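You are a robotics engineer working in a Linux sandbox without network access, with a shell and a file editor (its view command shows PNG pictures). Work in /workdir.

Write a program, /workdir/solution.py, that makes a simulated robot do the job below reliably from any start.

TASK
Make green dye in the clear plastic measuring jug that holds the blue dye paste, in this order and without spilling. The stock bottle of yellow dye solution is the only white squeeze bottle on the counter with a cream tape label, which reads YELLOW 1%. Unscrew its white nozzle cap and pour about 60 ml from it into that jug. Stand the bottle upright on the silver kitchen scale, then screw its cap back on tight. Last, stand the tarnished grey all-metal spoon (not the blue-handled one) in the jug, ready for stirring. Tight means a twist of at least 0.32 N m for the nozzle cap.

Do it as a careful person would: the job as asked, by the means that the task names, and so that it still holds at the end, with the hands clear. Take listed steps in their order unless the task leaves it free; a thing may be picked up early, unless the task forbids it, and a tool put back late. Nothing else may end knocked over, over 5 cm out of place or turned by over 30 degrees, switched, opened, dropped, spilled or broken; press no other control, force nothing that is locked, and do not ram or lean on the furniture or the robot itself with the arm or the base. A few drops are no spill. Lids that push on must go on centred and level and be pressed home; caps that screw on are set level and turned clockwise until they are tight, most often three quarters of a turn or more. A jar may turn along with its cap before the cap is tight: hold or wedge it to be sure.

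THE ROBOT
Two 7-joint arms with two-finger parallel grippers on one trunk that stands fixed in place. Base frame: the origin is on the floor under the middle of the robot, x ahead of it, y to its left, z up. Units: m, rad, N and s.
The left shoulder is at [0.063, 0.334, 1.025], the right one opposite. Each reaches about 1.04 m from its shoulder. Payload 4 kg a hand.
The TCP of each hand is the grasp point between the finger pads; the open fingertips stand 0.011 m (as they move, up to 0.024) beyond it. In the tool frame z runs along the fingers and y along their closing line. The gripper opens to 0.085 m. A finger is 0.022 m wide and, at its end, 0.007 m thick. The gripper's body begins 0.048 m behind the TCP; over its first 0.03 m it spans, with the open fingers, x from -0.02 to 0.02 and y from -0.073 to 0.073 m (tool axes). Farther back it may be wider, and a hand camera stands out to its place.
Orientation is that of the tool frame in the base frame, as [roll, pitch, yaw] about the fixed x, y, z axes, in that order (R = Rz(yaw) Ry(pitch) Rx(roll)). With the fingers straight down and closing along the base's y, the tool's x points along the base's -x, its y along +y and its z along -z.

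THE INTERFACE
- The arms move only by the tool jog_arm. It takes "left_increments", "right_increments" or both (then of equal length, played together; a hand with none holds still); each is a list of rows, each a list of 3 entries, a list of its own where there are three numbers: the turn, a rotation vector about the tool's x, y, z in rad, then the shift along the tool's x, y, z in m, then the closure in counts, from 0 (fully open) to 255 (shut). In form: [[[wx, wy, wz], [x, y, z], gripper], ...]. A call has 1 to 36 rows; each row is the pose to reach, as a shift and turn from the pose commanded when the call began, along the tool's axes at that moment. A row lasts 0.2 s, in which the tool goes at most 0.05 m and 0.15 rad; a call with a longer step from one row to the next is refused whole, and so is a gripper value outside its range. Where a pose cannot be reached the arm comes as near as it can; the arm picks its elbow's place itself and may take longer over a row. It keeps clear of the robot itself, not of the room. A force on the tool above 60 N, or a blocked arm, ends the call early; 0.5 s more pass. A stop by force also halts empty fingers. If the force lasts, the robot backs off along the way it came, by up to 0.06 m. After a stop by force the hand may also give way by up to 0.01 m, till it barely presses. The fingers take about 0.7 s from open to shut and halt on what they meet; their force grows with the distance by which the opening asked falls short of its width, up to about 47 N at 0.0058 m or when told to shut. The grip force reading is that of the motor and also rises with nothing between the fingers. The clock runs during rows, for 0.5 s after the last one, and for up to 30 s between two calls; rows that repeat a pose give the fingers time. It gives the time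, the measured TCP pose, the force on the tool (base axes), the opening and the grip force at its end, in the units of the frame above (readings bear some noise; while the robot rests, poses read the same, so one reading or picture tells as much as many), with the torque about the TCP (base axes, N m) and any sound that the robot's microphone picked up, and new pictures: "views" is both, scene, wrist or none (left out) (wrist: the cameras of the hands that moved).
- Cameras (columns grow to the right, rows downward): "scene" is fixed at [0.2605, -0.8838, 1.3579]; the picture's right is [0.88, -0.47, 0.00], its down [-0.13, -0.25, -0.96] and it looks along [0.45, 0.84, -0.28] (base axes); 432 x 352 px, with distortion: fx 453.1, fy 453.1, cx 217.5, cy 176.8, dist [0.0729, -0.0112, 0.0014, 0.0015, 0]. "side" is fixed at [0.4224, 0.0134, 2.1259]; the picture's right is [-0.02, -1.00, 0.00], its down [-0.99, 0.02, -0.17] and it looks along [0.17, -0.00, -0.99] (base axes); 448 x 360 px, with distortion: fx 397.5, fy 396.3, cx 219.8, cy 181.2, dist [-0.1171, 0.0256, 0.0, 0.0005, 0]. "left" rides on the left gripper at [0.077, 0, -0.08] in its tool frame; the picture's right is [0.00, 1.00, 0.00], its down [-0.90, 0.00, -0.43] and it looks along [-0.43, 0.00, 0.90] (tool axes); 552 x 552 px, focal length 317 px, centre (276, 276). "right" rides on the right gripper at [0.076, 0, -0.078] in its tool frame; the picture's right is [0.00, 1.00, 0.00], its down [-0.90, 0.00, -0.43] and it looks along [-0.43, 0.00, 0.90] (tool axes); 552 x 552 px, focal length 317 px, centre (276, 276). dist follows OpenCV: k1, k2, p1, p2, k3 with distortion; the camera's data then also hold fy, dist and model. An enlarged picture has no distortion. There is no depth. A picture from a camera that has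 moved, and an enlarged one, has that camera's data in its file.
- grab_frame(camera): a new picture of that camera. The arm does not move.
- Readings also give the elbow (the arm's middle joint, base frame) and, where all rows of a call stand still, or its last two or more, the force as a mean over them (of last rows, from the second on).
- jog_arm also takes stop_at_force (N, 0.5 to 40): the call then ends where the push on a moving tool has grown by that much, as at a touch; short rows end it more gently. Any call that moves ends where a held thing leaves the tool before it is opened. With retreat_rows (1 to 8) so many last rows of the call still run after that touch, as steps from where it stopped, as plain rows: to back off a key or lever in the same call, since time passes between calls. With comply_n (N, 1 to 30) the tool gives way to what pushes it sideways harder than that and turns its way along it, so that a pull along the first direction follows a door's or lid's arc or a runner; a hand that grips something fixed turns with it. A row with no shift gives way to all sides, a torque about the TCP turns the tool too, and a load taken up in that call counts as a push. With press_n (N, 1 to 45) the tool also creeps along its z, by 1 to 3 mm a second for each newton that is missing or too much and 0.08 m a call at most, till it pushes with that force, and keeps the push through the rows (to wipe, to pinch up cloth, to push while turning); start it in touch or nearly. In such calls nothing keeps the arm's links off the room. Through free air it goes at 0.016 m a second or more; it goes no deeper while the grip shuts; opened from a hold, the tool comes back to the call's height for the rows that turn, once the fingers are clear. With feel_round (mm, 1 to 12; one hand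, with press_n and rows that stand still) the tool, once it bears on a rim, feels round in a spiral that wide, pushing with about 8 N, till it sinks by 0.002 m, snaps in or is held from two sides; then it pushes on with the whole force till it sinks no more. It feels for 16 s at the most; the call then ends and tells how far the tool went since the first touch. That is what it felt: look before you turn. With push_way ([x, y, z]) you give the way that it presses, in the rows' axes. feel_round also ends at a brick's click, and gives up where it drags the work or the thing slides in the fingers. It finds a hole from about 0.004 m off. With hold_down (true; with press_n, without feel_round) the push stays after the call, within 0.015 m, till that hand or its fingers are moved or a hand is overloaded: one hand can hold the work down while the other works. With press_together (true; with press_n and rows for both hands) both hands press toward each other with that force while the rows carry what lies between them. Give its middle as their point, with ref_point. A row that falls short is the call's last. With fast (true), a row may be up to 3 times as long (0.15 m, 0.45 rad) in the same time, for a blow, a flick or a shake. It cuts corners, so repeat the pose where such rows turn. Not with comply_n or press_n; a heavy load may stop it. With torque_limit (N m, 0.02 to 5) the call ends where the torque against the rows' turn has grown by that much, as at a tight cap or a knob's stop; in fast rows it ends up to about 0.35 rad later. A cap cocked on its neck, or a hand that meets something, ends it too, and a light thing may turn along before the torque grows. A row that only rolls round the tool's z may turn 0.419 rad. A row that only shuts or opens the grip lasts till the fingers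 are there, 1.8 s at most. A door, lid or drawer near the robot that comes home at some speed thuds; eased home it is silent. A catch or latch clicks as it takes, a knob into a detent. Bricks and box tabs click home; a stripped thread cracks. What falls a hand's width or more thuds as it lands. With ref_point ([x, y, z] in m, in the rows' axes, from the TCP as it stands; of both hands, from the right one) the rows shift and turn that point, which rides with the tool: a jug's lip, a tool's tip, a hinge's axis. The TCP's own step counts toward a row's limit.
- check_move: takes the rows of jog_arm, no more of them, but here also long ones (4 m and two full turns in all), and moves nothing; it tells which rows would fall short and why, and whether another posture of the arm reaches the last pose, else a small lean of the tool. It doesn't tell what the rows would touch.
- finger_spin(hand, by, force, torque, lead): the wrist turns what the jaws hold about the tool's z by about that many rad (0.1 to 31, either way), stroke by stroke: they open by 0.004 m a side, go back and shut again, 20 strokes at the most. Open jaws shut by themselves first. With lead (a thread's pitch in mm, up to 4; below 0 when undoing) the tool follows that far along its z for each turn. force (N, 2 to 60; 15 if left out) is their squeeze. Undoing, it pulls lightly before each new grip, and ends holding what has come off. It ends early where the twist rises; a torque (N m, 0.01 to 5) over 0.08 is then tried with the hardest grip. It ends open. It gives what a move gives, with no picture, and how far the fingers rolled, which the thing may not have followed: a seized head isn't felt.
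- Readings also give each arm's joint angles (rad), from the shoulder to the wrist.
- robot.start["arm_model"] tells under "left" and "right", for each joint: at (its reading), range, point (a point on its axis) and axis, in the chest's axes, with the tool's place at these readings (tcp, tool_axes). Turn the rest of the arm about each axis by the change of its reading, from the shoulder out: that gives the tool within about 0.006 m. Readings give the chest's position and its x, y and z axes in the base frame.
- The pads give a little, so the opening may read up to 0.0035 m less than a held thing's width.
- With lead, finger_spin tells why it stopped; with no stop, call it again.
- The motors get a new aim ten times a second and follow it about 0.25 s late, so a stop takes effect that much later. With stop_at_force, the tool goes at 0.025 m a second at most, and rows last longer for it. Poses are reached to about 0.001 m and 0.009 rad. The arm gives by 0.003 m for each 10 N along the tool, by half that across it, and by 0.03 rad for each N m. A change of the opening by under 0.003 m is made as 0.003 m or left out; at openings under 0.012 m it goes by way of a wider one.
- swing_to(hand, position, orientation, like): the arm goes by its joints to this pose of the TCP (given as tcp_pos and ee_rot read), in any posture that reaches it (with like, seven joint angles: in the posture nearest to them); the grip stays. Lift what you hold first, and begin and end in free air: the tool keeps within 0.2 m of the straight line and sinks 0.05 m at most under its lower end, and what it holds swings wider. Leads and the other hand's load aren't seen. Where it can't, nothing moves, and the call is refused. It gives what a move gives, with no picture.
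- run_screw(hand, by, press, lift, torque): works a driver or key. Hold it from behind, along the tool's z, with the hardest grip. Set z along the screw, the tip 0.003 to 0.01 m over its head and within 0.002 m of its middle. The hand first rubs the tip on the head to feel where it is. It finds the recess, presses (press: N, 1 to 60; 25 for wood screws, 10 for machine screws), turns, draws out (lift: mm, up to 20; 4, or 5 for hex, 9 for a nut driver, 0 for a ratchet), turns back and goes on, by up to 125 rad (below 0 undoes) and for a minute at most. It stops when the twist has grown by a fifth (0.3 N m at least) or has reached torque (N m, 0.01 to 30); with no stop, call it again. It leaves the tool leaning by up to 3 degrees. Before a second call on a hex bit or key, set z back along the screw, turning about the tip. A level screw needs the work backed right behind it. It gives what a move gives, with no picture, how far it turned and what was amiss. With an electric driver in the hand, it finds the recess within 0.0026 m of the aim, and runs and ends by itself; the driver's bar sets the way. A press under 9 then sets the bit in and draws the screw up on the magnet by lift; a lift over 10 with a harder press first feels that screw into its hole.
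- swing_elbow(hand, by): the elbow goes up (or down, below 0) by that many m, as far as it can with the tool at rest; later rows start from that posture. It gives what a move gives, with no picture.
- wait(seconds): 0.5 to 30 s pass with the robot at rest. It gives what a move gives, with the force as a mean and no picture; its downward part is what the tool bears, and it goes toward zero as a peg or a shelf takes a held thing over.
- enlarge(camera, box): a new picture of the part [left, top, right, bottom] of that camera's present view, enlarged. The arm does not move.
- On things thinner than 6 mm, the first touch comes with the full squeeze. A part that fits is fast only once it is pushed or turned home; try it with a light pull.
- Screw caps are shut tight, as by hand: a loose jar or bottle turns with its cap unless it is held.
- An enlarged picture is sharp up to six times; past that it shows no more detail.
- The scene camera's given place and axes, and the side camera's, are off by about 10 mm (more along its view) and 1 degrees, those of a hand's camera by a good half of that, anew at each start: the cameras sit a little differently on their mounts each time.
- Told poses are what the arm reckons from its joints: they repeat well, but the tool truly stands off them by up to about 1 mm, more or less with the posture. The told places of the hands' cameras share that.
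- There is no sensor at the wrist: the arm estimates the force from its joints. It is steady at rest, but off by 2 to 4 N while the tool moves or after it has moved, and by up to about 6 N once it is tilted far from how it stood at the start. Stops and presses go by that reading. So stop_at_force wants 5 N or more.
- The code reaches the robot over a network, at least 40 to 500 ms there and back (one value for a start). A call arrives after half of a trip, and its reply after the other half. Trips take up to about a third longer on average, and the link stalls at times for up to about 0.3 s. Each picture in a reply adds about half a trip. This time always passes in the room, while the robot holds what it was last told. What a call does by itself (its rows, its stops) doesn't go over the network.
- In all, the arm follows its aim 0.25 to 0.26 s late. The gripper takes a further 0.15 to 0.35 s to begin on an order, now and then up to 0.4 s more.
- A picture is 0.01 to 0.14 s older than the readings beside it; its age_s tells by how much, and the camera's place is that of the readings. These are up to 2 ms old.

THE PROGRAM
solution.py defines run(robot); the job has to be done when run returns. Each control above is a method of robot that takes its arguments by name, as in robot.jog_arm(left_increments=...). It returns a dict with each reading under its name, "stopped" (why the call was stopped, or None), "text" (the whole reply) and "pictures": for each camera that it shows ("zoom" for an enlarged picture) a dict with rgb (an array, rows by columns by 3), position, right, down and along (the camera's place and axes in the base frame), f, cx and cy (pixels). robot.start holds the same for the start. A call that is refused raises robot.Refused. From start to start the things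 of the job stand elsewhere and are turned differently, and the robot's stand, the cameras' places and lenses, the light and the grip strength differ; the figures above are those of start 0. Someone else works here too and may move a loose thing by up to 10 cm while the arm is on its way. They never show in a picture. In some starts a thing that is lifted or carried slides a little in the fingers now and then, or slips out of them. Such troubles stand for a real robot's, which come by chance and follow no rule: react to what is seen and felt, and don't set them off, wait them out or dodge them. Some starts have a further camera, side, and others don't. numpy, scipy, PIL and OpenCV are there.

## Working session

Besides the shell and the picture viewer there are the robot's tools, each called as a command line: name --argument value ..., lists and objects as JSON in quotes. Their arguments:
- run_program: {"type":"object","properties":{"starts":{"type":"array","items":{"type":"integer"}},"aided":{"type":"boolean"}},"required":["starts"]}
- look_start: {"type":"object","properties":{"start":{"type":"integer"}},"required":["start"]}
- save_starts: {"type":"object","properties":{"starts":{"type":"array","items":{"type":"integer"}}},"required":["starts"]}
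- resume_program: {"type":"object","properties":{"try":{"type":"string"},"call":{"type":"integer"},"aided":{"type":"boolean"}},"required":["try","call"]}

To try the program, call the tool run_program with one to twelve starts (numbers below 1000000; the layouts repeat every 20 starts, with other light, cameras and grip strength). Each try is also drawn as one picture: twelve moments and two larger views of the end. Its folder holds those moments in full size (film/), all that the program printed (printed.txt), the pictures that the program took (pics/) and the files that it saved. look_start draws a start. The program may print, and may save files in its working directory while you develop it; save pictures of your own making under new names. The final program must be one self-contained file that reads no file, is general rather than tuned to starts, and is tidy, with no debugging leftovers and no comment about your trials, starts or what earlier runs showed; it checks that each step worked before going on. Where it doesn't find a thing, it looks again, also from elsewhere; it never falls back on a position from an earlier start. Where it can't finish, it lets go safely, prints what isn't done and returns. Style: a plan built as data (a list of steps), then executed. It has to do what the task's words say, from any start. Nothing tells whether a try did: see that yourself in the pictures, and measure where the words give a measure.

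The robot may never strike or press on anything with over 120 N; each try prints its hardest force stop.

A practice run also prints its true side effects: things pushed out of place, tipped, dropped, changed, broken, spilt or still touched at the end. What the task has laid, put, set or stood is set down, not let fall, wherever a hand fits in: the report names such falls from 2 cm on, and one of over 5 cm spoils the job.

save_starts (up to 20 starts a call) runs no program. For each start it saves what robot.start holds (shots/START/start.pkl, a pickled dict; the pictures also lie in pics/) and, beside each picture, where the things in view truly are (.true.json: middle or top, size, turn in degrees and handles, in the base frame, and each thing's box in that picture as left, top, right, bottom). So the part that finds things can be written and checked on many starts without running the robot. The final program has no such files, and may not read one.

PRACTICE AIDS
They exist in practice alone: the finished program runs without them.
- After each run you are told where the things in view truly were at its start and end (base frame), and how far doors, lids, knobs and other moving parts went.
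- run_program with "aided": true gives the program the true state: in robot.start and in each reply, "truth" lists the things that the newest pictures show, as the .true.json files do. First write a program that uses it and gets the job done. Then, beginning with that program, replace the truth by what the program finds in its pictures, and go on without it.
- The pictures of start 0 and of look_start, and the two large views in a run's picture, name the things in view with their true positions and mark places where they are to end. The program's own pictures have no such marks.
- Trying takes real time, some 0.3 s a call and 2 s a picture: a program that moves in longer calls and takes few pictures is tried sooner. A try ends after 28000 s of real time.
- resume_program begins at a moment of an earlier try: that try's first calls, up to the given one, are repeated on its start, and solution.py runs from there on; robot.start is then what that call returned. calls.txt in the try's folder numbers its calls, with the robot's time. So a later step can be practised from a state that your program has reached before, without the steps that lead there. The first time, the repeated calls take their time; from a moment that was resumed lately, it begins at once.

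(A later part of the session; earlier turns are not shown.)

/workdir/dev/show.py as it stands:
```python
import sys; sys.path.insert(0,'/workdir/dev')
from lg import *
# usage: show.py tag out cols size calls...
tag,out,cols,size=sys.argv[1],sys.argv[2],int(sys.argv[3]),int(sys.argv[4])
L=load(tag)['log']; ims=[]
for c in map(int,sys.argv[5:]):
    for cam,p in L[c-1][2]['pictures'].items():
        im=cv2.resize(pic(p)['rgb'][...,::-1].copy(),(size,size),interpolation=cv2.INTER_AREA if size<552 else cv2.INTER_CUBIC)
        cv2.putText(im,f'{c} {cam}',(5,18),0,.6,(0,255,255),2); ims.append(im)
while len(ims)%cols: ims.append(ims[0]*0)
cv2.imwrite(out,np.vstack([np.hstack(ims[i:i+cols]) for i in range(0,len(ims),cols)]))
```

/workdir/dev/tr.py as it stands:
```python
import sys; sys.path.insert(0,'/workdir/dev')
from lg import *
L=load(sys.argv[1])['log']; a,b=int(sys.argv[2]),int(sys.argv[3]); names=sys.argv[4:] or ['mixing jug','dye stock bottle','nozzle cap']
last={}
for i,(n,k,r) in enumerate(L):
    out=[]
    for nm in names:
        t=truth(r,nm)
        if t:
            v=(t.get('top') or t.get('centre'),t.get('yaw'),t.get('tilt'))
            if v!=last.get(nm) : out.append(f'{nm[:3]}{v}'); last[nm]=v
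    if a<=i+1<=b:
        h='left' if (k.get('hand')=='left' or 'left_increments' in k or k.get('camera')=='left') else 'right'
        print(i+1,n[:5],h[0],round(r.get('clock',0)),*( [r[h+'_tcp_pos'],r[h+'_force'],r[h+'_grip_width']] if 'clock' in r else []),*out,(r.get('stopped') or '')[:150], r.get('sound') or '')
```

```bash
cd /workdir; python3 dev/tr.py 016_start19 80 100 'dye stock' 'nozzle cap' | cut -c1-200; python3 dev/tr.py 016_start11 138 160 'tarnished' 'mixing' | cut -c1-200;  python3 dev/show.py 016_start19 /tmp/b.png 3 552 88 91 95;  python3 dev/show.py 016_start11 /tmp/c.png 3 552 148 149 151; python3 -c "
import cv2,numpy as np; cv2.imwrite('/tmp/a.png',np.vstack([cv2.imread('/tmp/b.png'),cv2.imread('/tmp/c.png')]))"
```

```text
80 grab_ l 0 dye([0.741, -0.406, 1.01], 36.0, 1)  
81 jog_a l 233 [0.7366, -0.4019, 1.0074] [-2.7, -1.6, -3.1] 0.0491 dye([0.741, -0.406, 1.002], 36.0, 0)  
82 jog_a l 234 [0.7369, -0.402, 1.0046] [-4.5, -1.2, -2.0] 0.0491 dye([0.741, -0.406, 0.999], 36.0, 0)  
83 jog_a l 236 [0.7369, -0.402, 1.0049] [-3.6, -1.2, -2.3] 0.0724 dye([0.741, -0.405, 0.999], 36.0, 0)  
84 wait r 238 [0.547, -0.5199, 1.1533] [-0.4, -0.2, -1.9] 0.0376  
85 grab_ l 0  
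86 jog_a l 240 [0.7367, -0.4005, 1.0046] [-3.8, -2.3, -3.3] 0.0724  
87 jog_a l 242 [0.7366, -0.4006, 1.0043] [-3.4, -2.0, -3.0] 0.0491 dye([0.742, -0.405, 0.999], 36.0, 0)  
88 grab_ l 0  
89 swing r 246 [0.7024, -0.4339, 1.1872] [-0.4, -0.7, 0.8] 0.0376 noz([0.709, -0.427, 1.181], -166.0, 2)  
90 jog_a r 248 [0.6991, -0.4368, 1.1342] [-0.7, -0.3, 0.0] 0.0376 noz([0.705, -0.43, 1.128], -166.0, 1)  
91 grab_ r 0 noz([0.705, -0.43, 1.127], -166.0, 1)  
92 jog_a r 252 [0.7352, -0.411, 1.1054] [-0.2, -0.3, 0.8] 0.0376 noz([0.741, -0.404, 1.099], -166.0, 1)  
93 jog_a r 254 [0.7349, -0.4113, 1.0978] [-0.7, -0.1, 7.2] 0.0376 dye([0.741, -0.405, 0.999], 36.0, 0) noz([0.741, -0.405, 1.091], -166.0, 0)  
94 jog_a r 256 [0.7336, -0.4052, 1.0974] [-2.3, 0.8, 4.9] 0.0376 dye([0.742, -0.405, 0.999], 36.0, 0) noz([0.742, -0.405, 1.091], 149.0, 0)  
95 grab_ l 0  
96 jog_a r 260 [0.7373, -0.3986, 1.097] [-3.2, 1.8, 7.6] 0.0376 noz([0.742, -0.405, 1.09], 100.0, 0)  
97 grab_ l 0  
98 jog_a r 262 [0.7378, -0.399, 1.0969] [-0.9, -0.1, -0.4] 0.0556  
99 jog_a r 266 [0.735, -0.4115, 1.0912] [0.6, -1.1, 0.5] 0.0556  
100 jog_a r 267 [0.7368, -0.4113, 1.0971] [0.1, -0.9, 0.6] 0.0556 noz([0.742, -0.404, 1.09], 100.0, 0)  
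138 jog_a l 304 [0.6107, 0.4403, 0.9351] [-0.6, -0.6, -0.6] 0.0353  
139 jog_a l 306 [0.6101, 0.4401, 0.9235] [-0.2, -0.2, 0.9] 0.0353  
140 jog_a l 308 [0.6103, 0.4402, 0.9249] [-0.5, 0.1, 1.9] 0.0168 tar([0.61, 0.378, 0.905], -90.0, 0)  
141 jog_a l 309 [0.6108, 0.4407, 0.9432] [-0.7, -1.5, -1.4] 0.0168 tar([0.611, 0.378, 0.923], -90.0, 0)  
142 jog_a l 312 [0.4799, 0.4407, 1.1634] [-0.4, 0.2, -1.6] 0.0149 tar([0.48, 0.392, 1.138], -91.0, 5)  
143 swing r 314 [0.4442, -0.2399, 1.1397] [-1.0, 1.7, 3.3] 0.0548  
144 grab_ r 0  
145 swing l 320 [0.5634, 0.0737, 1.1965] [0.7, 1.2, -1.2] 0.0149 tar([0.554, 0.079, 1.142], 150.0, 57)  
146 jog_a l 321 [0.6434, -0.0465, 1.1815] [-0.8, 2.0, -0.2] 0.0149 tar([0.634, -0.041, 1.127], 149.0, 57)  
147 grab_ r 0  
148 grab_ l 0 tar([0.634, -0.041, 1.127], 150.0, 57)  
149 grab_ r 0 tar([0.634, -0.04, 1.127], 150.0, 57)  
150 jog_a l 324 [0.6374, -0.0391, 1.0882] [0.9, 2.1, 0.4] 0.0135 tar([0.628, -0.035, 1.039], 150.0, 54)  
151 grab_ l 0  
152 grab_ r 0  
153 jog_a l 326 [0.634, -0.0378, 1.0389] [-0.5, 0.8, 0.7] 0.0135 tar([0.624, -0.033, 0.99], 150.0, 52)  
154 jog_a l 328 [0.6343, -0.0378, 1.0318] [-0.9, 1.2, 3.9] 0.0135 tar([0.624, -0.033, 0.983], 150.0, 52) mix([0.6, -0.02, 0.905], -149.0, None)  
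155 jog_a l 329 [0.6339, -0.0377, 1.0291] [-0.5, 0.7, 0.8] 0.0353 tar([0.624, -0.031, 0.98], 151.0, 46) mix([0.601, -0.02, 0.906], -149.0, None)  
156 jog_a l 331 [0.5737, 0.0026, 1.0978] [-0.2, 1.6, -0.3] 0.0353 tar([0.62, -0.032, 0.979], 150.0, 50) mix([0.602, -0.021, 0.904], -148.0, None)  
157 grab_ l 0  
158 grab_ r 0  
159 jog_a l 334 [0.5434, 0.0022, 1.2001] [1.9, 0.9, -0.9] 0.0851  
160 jog_a r 335 [0.4138, -0.24, 1.2003] [-0.1, 3.1, 2.1] 0.0848  
```

View /tmp/a.png

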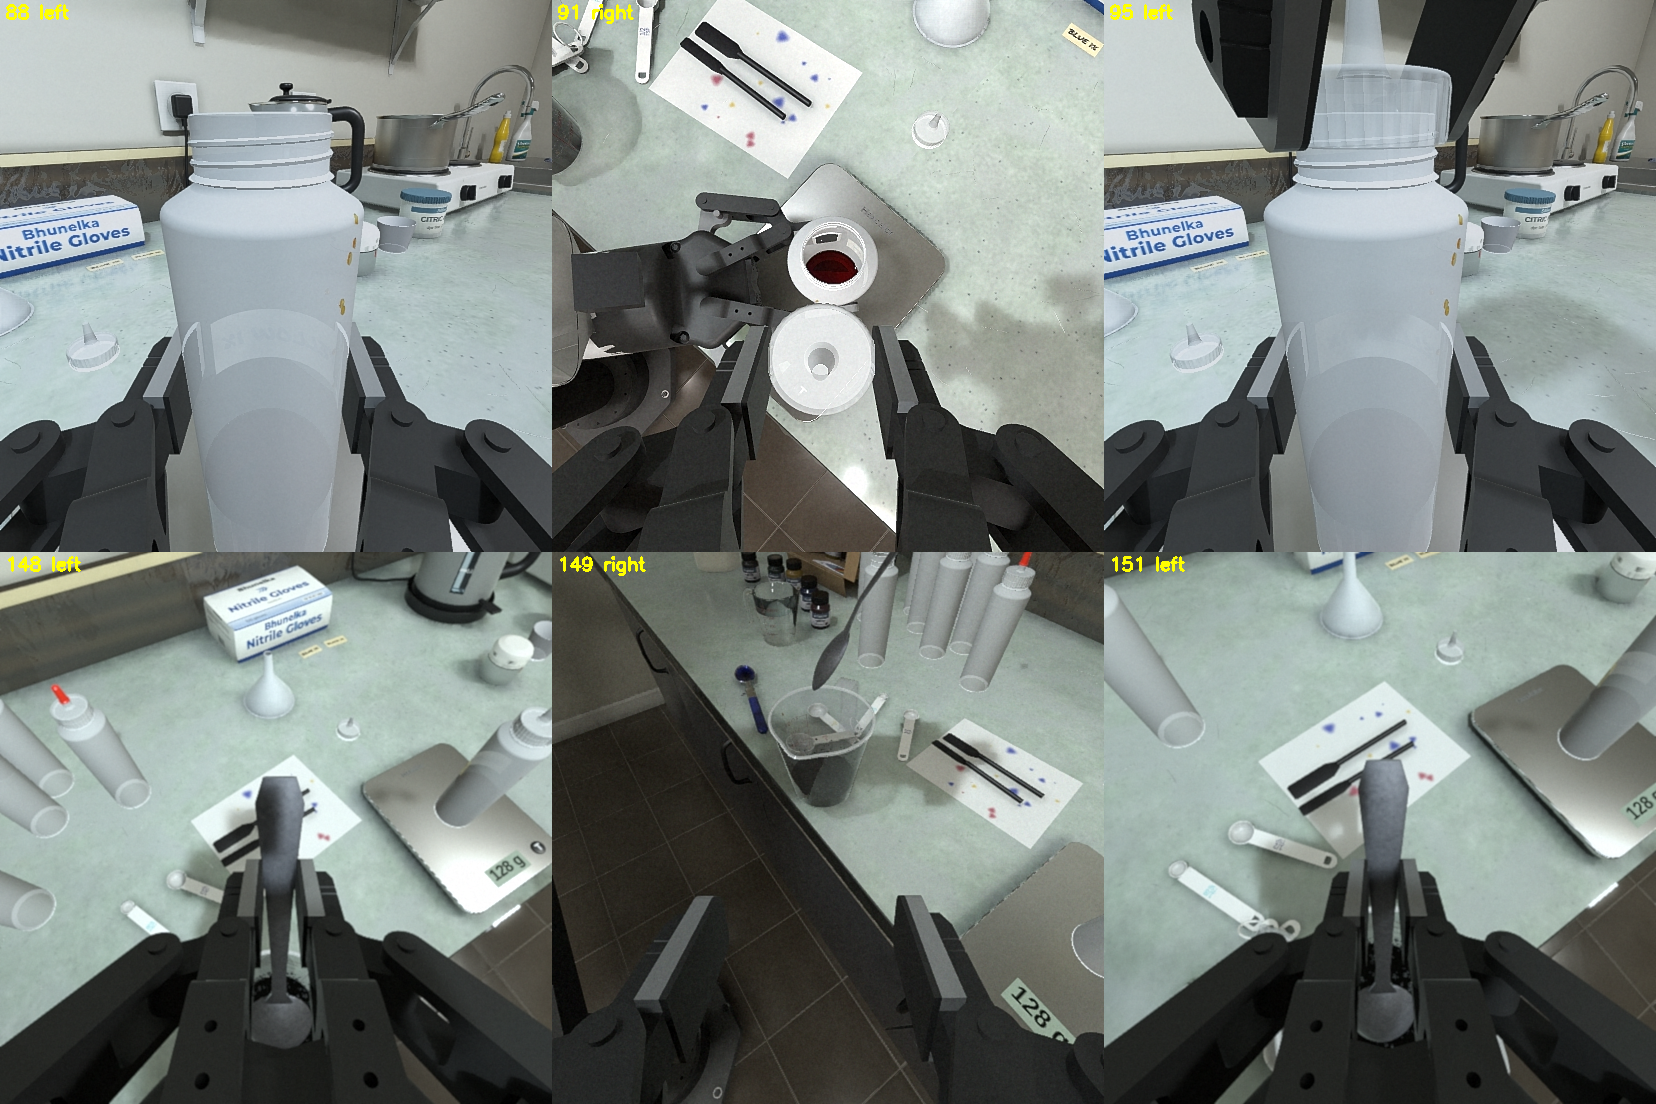

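```bash
cd /workdir/dev && wc -l part1.py part2.py && cat part1.py
```

```text
  502 part1.py
  751 part2.py
 1253 total
"""Make green dye: uncap the yellow stock, pour 60 ml into the jug, recap the bottle on the scale,
and stand the grey spoon in the jug.

The left hand holds, pours and places the bottle and fetches the spoon; the right hand works the cap.
Everything is found by fitting outlines to the edges in the hand cameras' pictures.
"""
import math
from math import radians

import cv2
import numpy as np
from scipy.spatial.transform import Rotation

UP = np.array([0.0, 0.0, 1.0])
COUNTER = 0.90                                  # height of the work top
WORK_AREA = ((0.46, 0.98), (-0.62, 0.70))       # the part of it that is searched
CAMERA_IN_TOOL = np.array([0.077, 0.0, -0.08])

BOTTLE_RADIUS = 0.0253
NECK_RADIUS, NECK_TOP = 0.0162, 0.1615
LABEL_SPAN = (0.062, 0.090)
CAP_RADIUS, CAP_HEIGHT, CAP_SEAT = 0.019, 0.0135, 0.164     # the seat is the height of its top when tight
JUG_RADIUS, JUG_HEIGHT = 0.0552, 0.111
SCALE_HEIGHT = 0.018


class Trouble(Exception):
    """A step cannot be finished."""


# ---------------------------------------------------------------- geometry

def pose(position, rotation=np.eye(3)):
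    frame = np.eye(4)
    frame[:3, :3], frame[:3, 3] = rotation, position
    return frame


def poses(rows):
    """Frames for rows of a shift and a rotation vector."""
    rows = np.reshape(rows, (-1, 6))
    frames = np.tile(np.eye(4), (len(rows), 1, 1))
    frames[:, :3, 3], frames[:, :3, :3] = rows[:, :3], Rotation.from_rotvec(rows[:, 3:]).as_matrix()
    return frames


def turn(vector):
    return Rotation.from_rotvec(vector).as_matrix()


def turn_between(a, b):
    """Rotation vector, in the base axes, that takes frame a's axes to frame b's."""
    return Rotation.from_matrix(b[:3, :3] @ a[:3, :3].T).as_rotvec()


def roll_pitch_yaw(frame):
    yaw = math.atan2(frame[1, 0], frame[0, 0])
    rest = turn(-UP * yaw) @ frame[:3, :3]
    return [math.atan2(-rest[1, 2], rest[1, 1]), math.atan2(-rest[2, 0], rest[0, 0]), yaw]


def shifted(frame, shift):
    return pose(frame[:3, 3] + shift, frame[:3, :3])


def turned(frame, vector, about):
    return pose(about + turn(vector) @ (frame[:3, 3] - about), turn(vector) @ frame[:3, :3])


def place(frame, point):
    return np.asarray(point) @ frame[:3, :3].T + frame[:3, 3]


def heading(azimuth):
    return np.array([math.cos(azimuth), math.sin(azimuth), 0.0])


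def bearing(vector):
    return math.atan2(vector[1], vector[0])


def aim(azimuth, dip, roll=0.0):
    """Tool axes with z at this azimuth and dip, the camera on top before the roll."""
    z = heading(azimuth) * math.cos(dip) - UP * math.sin(dip)
    x = heading(azimuth) * math.sin(dip) + UP * math.cos(dip)
    return np.column_stack([x, np.cross(z, x), z]) @ turn(UP * roll)


def lean(frame):
    return math.acos(min(1.0, frame[2, 2]))


def apart(a, b):
    return float(np.linalg.norm(a[:3, 3] - b[:3, 3]))


def vantage(target, azimuth, dip, distance, roll=0.0):
    """Tool pose whose camera sees the target clear of the fingers (angles in degrees)."""
    sight = aim(radians(azimuth), radians(dip), radians(roll))
    axes = sight @ turn([0, radians(13), 0])
    return pose(np.asarray(target) - distance * sight[:, 2] - axes @ CAMERA_IN_TOOL, axes)


# ---------------------------------------------------------------- pictures

def lookup(image, uv):
    flat = np.asarray(uv, np.float32).reshape(-1, 2)
    padded = np.resize(flat, (-(-len(flat) // 1024), 1024, 2))
    values = cv2.remap(image, padded, None, cv2.INTER_LINEAR)
    return values.reshape(-1, image.shape[2])[:len(flat)].reshape(*np.shape(uv)[:-1], -1)


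def edge_field(image, free):
    """Contrast-normalised edges as doubled-angle vectors, with the mask as a third layer."""
    smooth = cv2.GaussianBlur(image, (0, 0), 0.8)
    gx, gy = (cv2.Sobel(smooth, -1, dx, 1 - dx) / 8 for dx in (1, 0))
    energy = (gx * gx + gy * gy).mean(2)
    grain = 3 * float(np.median(energy[free > 0.5])) if free.max() > 0.5 else 0.0
    weight = free / (cv2.GaussianBlur(energy, (0, 0), 3) + grain + 0.5)
    return np.dstack([(gx * gx - gy * gy).mean(2) * weight, 2 * (gx * gy).mean(2) * weight, free])


class Shot:
    """A picture from a hand camera, with the camera's pose."""

    def __init__(self, picture, hand, mount, hide_fingers=True):
        self.hand = hand
        self.rgb = np.asarray(picture["rgb"], np.float32)
        self.focal = picture["f"]
        self.centre = np.array([picture["cx"], picture["cy"]]) - 0.5
        axes = np.column_stack([picture["right"], picture["down"], picture["along"]])
        self.told = pose(picture["position"], Rotation.from_matrix(axes).as_matrix())
        self.pose = self.told @ mount
        rows, columns = np.indices(self.rgb.shape[:2])
        across, down = (columns - self.centre[0]) / self.focal, (rows - self.centre[1]) / self.focal
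        fingers = (down > 0.70) | ((down > 0.12) & (abs(across) > 0.26))
        self.free = np.float32(~fingers if hide_fingers else np.ones_like(fingers))
        self.fields = {}

    def project(self, points):
        local = (points - self.pose[:3, 3]) @ self.pose[:3, :3]
        return local[..., :2] / np.maximum(local[..., 2:], 1e-3) * self.focal + self.centre

    def colours(self, points):
        """Red, green, blue and whether the point is in view."""
        return lookup(np.dstack([self.rgb, self.free]), self.project(points))

    def edges(self, blur):
        if 0 not in self.fields:
            self.fields[0] = edge_field(self.rgb, self.free)
        if blur not in self.fields:
            self.fields[blur] = cv2.GaussianBlur(self.fields[0], (0, 0), blur)
        return self.fields[blur]


def matched_rays(shots):
    """Rays to features that two pictures share: both pictures' numbers and both rays."""
    found = []
    for shot in shots:
        grey = cv2.cvtColor(np.uint8(shot.rgb), cv2.COLOR_RGB2GRAY)
        sift = cv2.SIFT_create(1500, contrastThreshold=0.02, enable_precise_upscale=True)
        points, looks = sift.detectAndCompute(grey, np.uint8(shot.free))
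        if len(points) < 2:
            raise Trouble(f"the {shot.hand} camera shows nothing")
        rays = np.c_[(cv2.KeyPoint_convert(points) - shot.centre) / shot.focal, np.ones(len(points))]
        found.append((rays / np.linalg.norm(rays, axis=1)[:, None], np.sqrt(looks / looks.sum(1)[:, None])))
    pairs = []
    for i, (rays_i, looks_i) in enumerate(found):
        for j, (rays_j, looks_j) in enumerate(found[:i]):
            unlike = 1 - looks_i @ looks_j.T
            best, rows = np.argsort(unlike, axis=1)[:, :2], np.arange(len(unlike))
            sure = unlike[rows, best[:, 0]] < 0.64 * unlike[rows, best[:, 1]]
            sure &= unlike.argmin(0)[best[:, 0]] == rows
            pairs.append(np.c_[np.tile([i, j], (sure.sum(), 1)), rays_i[sure], rays_j[best[sure, 0]]])
    return np.vstack(pairs)


def ray_misses(cameras, pairs):
    """By what angle each pair of rays misses, and how far from either camera they meet."""
    first, second = cameras[pairs[:, 0].astype(int)], cameras[pairs[:, 1].astype(int)]
    a = np.einsum("nij,nj->ni", first[:, :3, :3], pairs[:, 2:5])
    b = np.einsum("nij,nj->ni", second[:, :3, :3], pairs[:, 5:8])
    base, normal = second[:, :3, 3] - first[:, :3, 3], np.cross(a, b)
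    sine = np.linalg.norm(normal, axis=1) + 1e-9
    ranges = np.array([(np.cross(base, ray) * normal).sum(1) / sine ** 2 for ray in (b, a)])
    return (normal * base).sum(1) / sine / np.hypot(*ranges), ranges


def calibrate(shots):
    """How each hand camera truly sits on its mount, from features seen from several poses."""
    told = np.array([shot.told for shot in shots])
    side = np.array([shot.hand == "right" for shot in shots], int)
    pairs = matched_rays(shots)
    miss, ranges = ray_misses(told, pairs)
    pairs = pairs[(abs(miss) < 0.04) & (ranges.min(0) > 0.15) & (ranges.max(0) < 2)]
    spread = np.r_[np.tile([0.006] * 3 + [0.008] * 3, 2), np.tile([0.0006] * 3 + [0.0015] * 3, len(shots))]

    def cameras(x):
        frames = poses(x * spread)
        return told @ frames[2:] @ frames[side]

    def misses(x):
        return ray_misses(cameras(x), pairs)[0]

    x = np.zeros(len(spread))
    for tolerance in (0.01, 0.005, 0.003, 0.002, 0.0015, 0.0015, 0.0015, 0.0015):
        miss = misses(x)
        slope = np.array([(misses(x + 1e-3 * unit) - miss) / 1e-3 for unit in np.eye(len(x))]).T
        weight = (tolerance / (tolerance ** 2 + miss ** 2)) ** 2
        x -= np.linalg.solve(slope.T @ (slope * weight[:, None]) + np.eye(len(x)), slope.T @ (weight * miss) + x)
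    for shot, camera in zip(shots, cameras(x)):
        shot.pose = camera
    return dict(zip(("left", "right"), poses(x * spread))), int((abs(misses(x)) < 0.003).sum())


# ---------------------------------------------------------------- outlines

def lathed(sides=(), rings=()):
    """Outline of a round thing. Sides are (r, z) to (r, z) with a count; rings are r, z, two angles
    from the line to the eye, and a count. The outline maps eyes to edge points and directions."""
    rows = [[r0 + (r1 - r0) * t, z0 + (z1 - z0) * t, 0, side, r1 - r0, z1 - z0, 0]
            for (r0, z0), (r1, z1), count in sides for t in (np.arange(count) + 0.5) / count for side in (-1, 1)]
    rows += [[r, z, radians(first + (last - first) * t), 0, 0, 0, 1]
             for r, z, first, last, count in rings for t in (np.arange(count) + 0.5) / count]
    r, z, angle, side, outward, upward, around = np.float32(rows).T
    flare = outward / (upward + around)

    def outline(eyes):
        reach = np.hypot(eyes[:, :1], eyes[:, 1:2]) + 1e-6
        grazing = np.arccos(np.clip((r + flare * (eyes[:, 2:] - z)) / reach, -1, 1))
        at = np.arctan2(eyes[:, 1:2], eyes[:, :1]) + angle + side * grazing
        cos, sin = np.cos(at), np.sin(at)
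        return (np.stack([r * cos, r * sin, z + 0 * at], -1),
                np.stack([outward * cos - around * sin, outward * sin + around * cos, upward + 0 * at], -1))
    return outline


def drawn(*loops, step=0.005):
    """Outline made of closed loops of (x, y, z) corners."""
    points, ways = [], []
    for loop in loops:
        for a, b in zip(loop, np.roll(loop, -1, 0)):
            count = max(1, round(np.linalg.norm(b - a) / step))
            points += [a + (b - a) * (k + 0.5) / count for k in range(count)]
            ways += [b - a] * count
    return lambda eyes: (np.float32([points]), np.float32([ways]))


def moved_by(outline, shift):
    def shifted_outline(eyes):
        points, ways = outline(eyes - np.float32(shift))
        return points + np.float32(shift), ways
    return shifted_outline


def rounded(x, y, z, half_x, half_y, corner):
    return np.array([[x + math.copysign(half_x - corner, math.cos(q + 0.8)) + corner * math.cos(q + a),
                      y + math.copysign(half_y - corner, math.sin(q + 0.8)) + corner * math.sin(q + a), z]
                     for q in np.arange(4) * math.pi / 2 for a in np.linspace(0, math.pi / 2, 4)])


def mirrored(half):
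    half = np.array(half) / 1000
    return np.vstack([half, half[::-1] * [1, -1, 1]])


STANDING_BOTTLE = lathed(
    sides=[((BOTTLE_RADIUS, 0.005), (BOTTLE_RADIUS, 0.137), 14), ((CAP_RADIUS, 0.152), (CAP_RADIUS, 0.163), 2),
           ((0.0046, 0.166), (0.0022, 0.184), 3)],
    rings=[(0.0248, 0.001, -75, 75, 10), (0.0186, CAP_SEAT, -180, 180, 14)])
HELD_BOTTLE = lathed(
    sides=[((BOTTLE_RADIUS, 0.100), (BOTTLE_RADIUS, 0.136), 12), ((BOTTLE_RADIUS, 0.020), (BOTTLE_RADIUS, 0.060), 6),
           ((0.0240, 0.1423), (0.0180, 0.1458), 6), ((NECK_RADIUS, 0.151), (NECK_RADIUS, 0.161), 4)],
    rings=[(NECK_RADIUS, NECK_TOP, -80, 80, 8), (0.0177, 0.1484, -75, 75, 8)])
OPEN_NECK = lathed(rings=[(0.0145, NECK_TOP, -110, 110, 24), (BOTTLE_RADIUS, 0.139, -180, 180, 36)])
CAP_FROM_SIDE = lathed(
    sides=[((CAP_RADIUS, -0.012), (CAP_RADIUS, -0.0015), 8), ((0.0046, 0.002), (0.0030, 0.013), 5)],
    rings=[(0.0184, -CAP_HEIGHT, -70, 70, 10), (0.0180, 0.0, -70, 70, 10)])
CAP_FROM_ABOVE = lathed(rings=[(0.0188, -0.002, -180, 180, 40), (0.0047, 0.0015, -180, 180, 12), (0.0022, 0.021, -180, 180, 12)])
JUG = lathed(rings=[(JUG_RADIUS - 0.0014, JUG_HEIGHT, -180, 180, 30), (JUG_RADIUS + 0.0014, JUG_HEIGHT, -174, 186, 30),
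                    (0.0395, 0.004, -180, 180, 30)])
SPOUT = drawn(np.array([[0.0463, -0.030, JUG_HEIGHT], [0.066, 0, JUG_HEIGHT], [0.0463, 0.030, JUG_HEIGHT],
                        [0.0635, 0, JUG_HEIGHT]]), step=0.004)
SCALE = drawn(rounded(-0.018, 0, SCALE_HEIGHT, 0.1095, 0.084, 0.018),          # plate, about the pan's middle
              rounded(-0.103, 0, SCALE_HEIGHT, 0.012, 0.030, 0.0005)[::4],     # display
              rounded(-0.104, -0.055, SCALE_HEIGHT, 0.0096, 0.0096, 0.0095), step=0.008)
SPOON_SIDE = [(-94, 6, 1), (-83, 9, 2), (-35, 6.2, 6), (12, 4, 8), (26, 4.4, 6), (35, 8, 3), (41, 14.5, 2),
              (50, 18.3, 2), (61, 19.5, 2), (72, 18, 2), (82, 14, 2), (89, 8.5, 2), (93, 2.5, 2)]    # mm
SPOON, SPOON_BOWL = drawn(mirrored(SPOON_SIDE)), drawn(mirrored(SPOON_SIDE[5:]))


def edge_hits(shot, outline, frames, blur):
    """For each frame and outline point: how well an edge lies along it, and whether it is in view."""
    camera = np.float32(np.linalg.inv(frames) @ shot.pose)
    points, ways = outline(camera[:, :3, 3])
    points, ways = (points - camera[:, None, :3, 3]) @ camera[:, :3, :3], ways @ camera[:, :3, :3]
    flat = points[..., :2] / np.maximum(points[..., 2:], 1e-3)
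    tx, ty = np.moveaxis(ways[..., :2] - flat * ways[..., 2:], -1, 0)
    field = lookup(shot.edges(blur), flat * np.float32(shot.focal) + np.float32(shot.centre))
    return (field[..., 0] * (ty * ty - tx * tx) - field[..., 1] * 2 * tx * ty) / (tx * tx + ty * ty + 1e-12), field[..., 2]


def support(shots, outline, frames, blur):
    total = seen = 0
    for shot in shots:
        hits, in_view = edge_hits(shot, outline, frames, blur)
        total, seen = total + hits.mean(1), seen + in_view.mean(1)
    return total / (np.maximum(seen, 0.7) + 0.1 * (len(shots) - 1))


def share(shots, outline, frame):
    """The share of the outline that lies on edges."""
    hits, in_view = np.hstack([np.array(edge_hits(shot, outline, frame[None], 1.0))[:, 0] for shot in shots])
    return float((hits > 0.6).sum() / max(in_view.sum(), 0.7 * len(hits) / len(shots)))


def fit(shots, outline, start, spread, blur=3.0, stiffness=0.0):
    """Best frame near the start, and its share. The spread is the doubt in shift and turn along
    the start's axes; the stiffness keeps what the pictures leave open at the start."""
    random = np.random.default_rng(0)
    spread = np.array(spread, float)
    mean, root = np.zeros(6), np.eye(6)
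    count = 100 * np.count_nonzero(spread)
    for width in np.round(np.r_[np.geomspace(blur, 0.8, 7), [0.8] * 5] * 2) / 2:
        tries = (mean + random.standard_normal((count, 6)) @ root.T) * (spread > 0)
        worth = support(shots, outline, start @ poses(tries * spread), width) - stiffness * (tries ** 2).sum(1)
        best = tries[np.argsort(-worth)[:count // 8]]
        root = np.linalg.cholesky((best - mean).T @ (best - mean) / len(best) * 1.3 + 1e-6 * np.eye(6))
        mean = best.mean(0)
    frame = start @ poses(mean * spread)[0]
    return frame, share(shots, outline, frame)


def counter_grid(area, step, height=COUNTER):
    x, y = np.meshgrid(np.arange(*area[0], step), np.arange(*area[1], step))
    return np.dstack([x, y, np.full_like(x, height)])


def peaks(worth, reach, count):
    top = worth >= cv2.dilate(np.float32(worth), np.ones((reach, reach)))
    return sorted(zip(*np.nonzero(top)), key=lambda cell: -worth[cell])[:count]


def round_things(shots, outline, area, count):
    """Likely places of an upright round thing, each with its share of edges."""
    grid = counter_grid(area, 0.005)
    worth = np.float32([support(shots, outline, poses(np.c_[rows.reshape(-1, 3), 0 * rows.reshape(-1, 3)]), 2.5)
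                        for rows in grid])
    return [fit(shots, outline, pose(grid[cell]), [0.004, 0.004, 0, 0, 0, 0], 2.5) for cell in peaks(worth, 7, count)]


def flat_things(shots, outline, area, count, step=0.002):
    """Likely poses of a flat thing, from the pictures laid onto its plane."""
    (points,), (ways,) = outline(None)
    grid = counter_grid(np.add(area, [-0.13, 0.13]), step, COUNTER + points[:, 2].mean())
    views = [shot.colours(grid) for shot in shots]
    field = sum(edge_field(view[..., :3], cv2.erode(np.floor(view[..., 3] + 0.01), np.ones((5, 5)))) for view in views)
    field = cv2.GaussianBlur(field[..., :2] / np.maximum(field[..., 2:], 1), (0, 0), 1.2)
    half = int(np.linalg.norm(points, axis=1).max() / step) + 2
    yaws, worth = np.radians(np.arange(0, 360, 4)), []
    for yaw in yaws:
        columns, rows = np.rint(points @ turn(UP * yaw).T / step).astype(int).T[:2] + half
        angle = 2 * (np.arctan2(ways[:, 1], ways[:, 0]) + yaw)
        kernel = np.zeros((2, 2 * half + 1, 2 * half + 1), np.float32)
        kernel[:, rows, columns] = -np.cos(angle), -np.sin(angle)
        worth.append(sum(cv2.filter2D(field[..., k], -1, kernel[k], borderType=cv2.BORDER_CONSTANT) for k in (0, 1)))
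    best = np.argmax(worth, axis=0)
    starts = [pose([*grid[cell][:2], COUNTER], turn(UP * yaws[best[cell]])) for cell in peaks(np.max(worth, 0), 9, count)]
    return [fit(shots, outline, start, [0.003, 0.003, 0, 0, 0, 0.04], 2.0) for start in starts]


# ---------------------------------------------------------------- telling things apart

def blueness(shots, points):
    """How much bluer than red and green these points look at their bluest, as a log ratio."""
    best = -1.0
    for shot in shots:
        seen = shot.colours(points)
        seen = seen[seen[:, 3] > 0.99]
        if len(seen) > len(points) / 2:
            best = max(best, float(np.median(np.log((seen[:, 2] + 8) / (seen[:, :2].mean(1) + 8)))))
    return best


def label_width(shots, bottle):
    """The widest arc of cream tape, in degrees, that any picture shows on this bottle."""
    widest = 0
    for shot in shots:
        angles = bearing(shot.pose[:3, 3] - bottle[:3, 3]) + np.radians(np.arange(-70, 71, 5))
        ring = bottle[:3, 3] + 0.0245 * np.c_[np.cos(angles), np.sin(angles), 0 * angles]
        yellow, clear = [], True
        for low, high in ((0.030, 0.052), (LABEL_SPAN[0] + 0.003, LABEL_SPAN[1] - 0.003), (0.100, 0.122)):
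            seen = shot.colours(ring + np.linspace(low, high, 9)[:, None, None] * UP)
            yellow.append(np.median(np.log((seen[..., :2].mean(-1) + 8) / (seen[..., 2] + 8)), axis=0))
            clear &= seen[..., 3].min(0) > 0.99
        widest = max(widest, 5 * int((clear & (yellow[1] - np.maximum(yellow[0], yellow[2]) > 0.1)).sum()))
    return widest


def is_stock_bottle(shots, frame):
    return label_width(shots, frame) >= 15


def is_paste_jug(shots, frame):
    """Its bottom is far darker than the counter around it."""
    ring = np.array([heading(angle) for angle in np.arange(24) * math.pi / 12])
    for shot in shots:
        inside, outside = (shot.colours(frame[:3, 3] + radius * ring + 0.004 * UP) for radius in (0.022, 0.075))
        if inside[:, 3].min() > 0.99 and np.median(inside[:, 1]) < 0.7 * np.percentile(outside[:, 1], 75):
            return True
    return False


def is_scale(shots, frame):
    return abs(bearing(frame[:3, 0])) < math.pi / 2      # its display faces the user


def is_grey_spoon(shots, frame):
    handle = place(frame, np.linspace([-0.085, 0, 0.004], [0, 0, 0.006], 12))
    return share(shots, SPOON_BOWL, frame) > 0.4 and blueness(shots, handle) < 0.3


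class Kind:
    """How one thing on the counter is found: its outline, the least share, a test and views of it."""

    def __init__(self, name, outline, search, least, test, height, views):
        self.name, self.outline, self.search, self.least, self.test = name, outline, search, least, test
        self.height, self.views = height, views

    def among(self, shots, area, count):
        found = sorted(self.search(shots, self.outline, area, count), key=lambda pair: -pair[1])
        return next((frame for frame, part in found if part >= self.least and self.test(shots, frame)), None)

    def near(self, shots, frame):
        yaw = 0.04 if self.search is flat_things else 0.0
        frame, part = fit(shots, self.outline, frame, [0.003, 0.003, 0, 0, 0, yaw], 4.0)
        report(f"  {self.name} near {frame[:2, 3].round(4)} {part:.2f}")
        return frame if part >= self.least else None


# views are hand, azimuth, dip and distance
BOTTLE_KIND = Kind("stock bottle", STANDING_BOTTLE, round_things, 0.5, is_stock_bottle, 0.06,
                   [("left", -30, 45, 0.42), ("left", -85, 48, 0.42), ("right", 70, 48, 0.42), ("right", 10, 45, 0.42)])
JUG_KIND = Kind("jug", JUG, round_things, 0.4, is_paste_jug, 0.05,
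                [("right", 55, 45, 0.42), ("right", 30, 55, 0.42), ("right", 70, 50, 0.46)])
SCALE_KIND = Kind("scale", SCALE, flat_things, 0.55, is_scale, 0.02,
                  [("right", 30, 55, 0.42), ("right", 5, 60, 0.40), ("right", 50, 55, 0.44)])
SPOON_KIND = Kind("grey spoon", SPOON, flat_things, 0.55, is_grey_spoon, 0.0,
                  [("left", 0, 70, 0.40), ("left", -35, 68, 0.40), ("left", 35, 68, 0.40)])


def spout_turned(shots, jug):
    """The jug's frame with x toward its spout."""
    frames = pose(jug[:3, 3]) @ poses([[0, 0, 0, 0, 0, yaw] for yaw in np.radians(np.arange(0, 360, 3))])
    return frames[np.argmax(support(shots, SPOUT, frames, 1.0))]


def cap_gap(shot, bottle):
    """How far the cap stands above its seat, seen from the side; None if no cap shows."""
    gaps = np.arange(-0.0004, 0.016, 0.0002)
    worth = support([shot], CAP_FROM_SIDE, bottle @ poses([[0, 0, CAP_SEAT + gap, 0, 0, 0] for gap in gaps]), 1.0)
    report(f"  cap gap {gaps[np.argmax(worth)] * 1000:.1f} {worth.max():.2f}")
    return float(gaps[np.argmax(worth)]) if worth.max() > 0.3 else None


# ---------------------------------------------------------------- the liquid

INNER_RADIUS, INNER_FLOOR = 0.0245, 0.002
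POUR_LAG = radians(2.4)      # the flow dies away at this much less tilt than the shape alone gives
ML_PER_METRE = math.pi * INNER_RADIUS ** 2 * 1e6


def seen_volume(shot, bottle, least, most):
    """The ml in the upright bottle, from the far edge of the liquid's surface; None if unclear.
    The liquid is opaque, so its edge is the lowest one that is lighter above than below."""
    volumes = np.arange(least - 4, most + 4, 0.5)
    angles = bearing(bottle[:3, 3] - shot.pose[:3, 3]) + np.radians(np.arange(-48, 49, 1.5))
    arc = INNER_RADIUS * np.c_[np.cos(angles), np.sin(angles), 0 * angles]
    seen = shot.colours(place(bottle, (INNER_FLOOR + volumes[:, None] / ML_PER_METRE) * UP)[:, None] + arc)
    light = cv2.GaussianBlur(np.float32(np.log(seen[..., :3].mean(-1) + 8)), (0, 0), sigmaX=1.5, sigmaY=2.0)
    rise = light[8:] - light[:-8]
    rise = np.percentile(np.where(abs(rise) < 0.16, rise, 0), 35, axis=1)       # the label's edges are far harder
    rise -= np.median(rise)
    clear = max(0.015, 0.4 * rise.max())
    tops = [k for k in range(4, len(rise) - 4) if rise[k] >= clear and rise[k] == rise[k - 4:k + 5].max()]
    report(f"  level {[(float(volumes[k + 4].round(1)), round(float(rise[k]), 3)) for k in tops]} noise {np.median(abs(rise)):.4f}")
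    return float(volumes[tops[0] + 4]) if tops else None


def tilt_that_keeps(volume):
    """The tilt at which the open bottle holds just this many ml."""
    z = np.linspace(INNER_FLOOR, NECK_TOP, 320)
    radius = np.interp(z, [0.139, 0.146], [INNER_RADIUS, NECK_RADIUS - 0.001])
    tilts = np.radians(np.arange(100, 45, -0.25))
    surface = np.clip(((NECK_TOP - z) / np.tan(tilts)[:, None] - radius[-1]) / radius, -1, 1)
    areas = radius ** 2 * (np.arccos(-surface) + surface * np.sqrt(1 - surface ** 2))
    return float(np.interp(volume, areas.sum(1) * (z[1] - z[0]) * 1e6, tilts))


def report(text):
    print(text)
```

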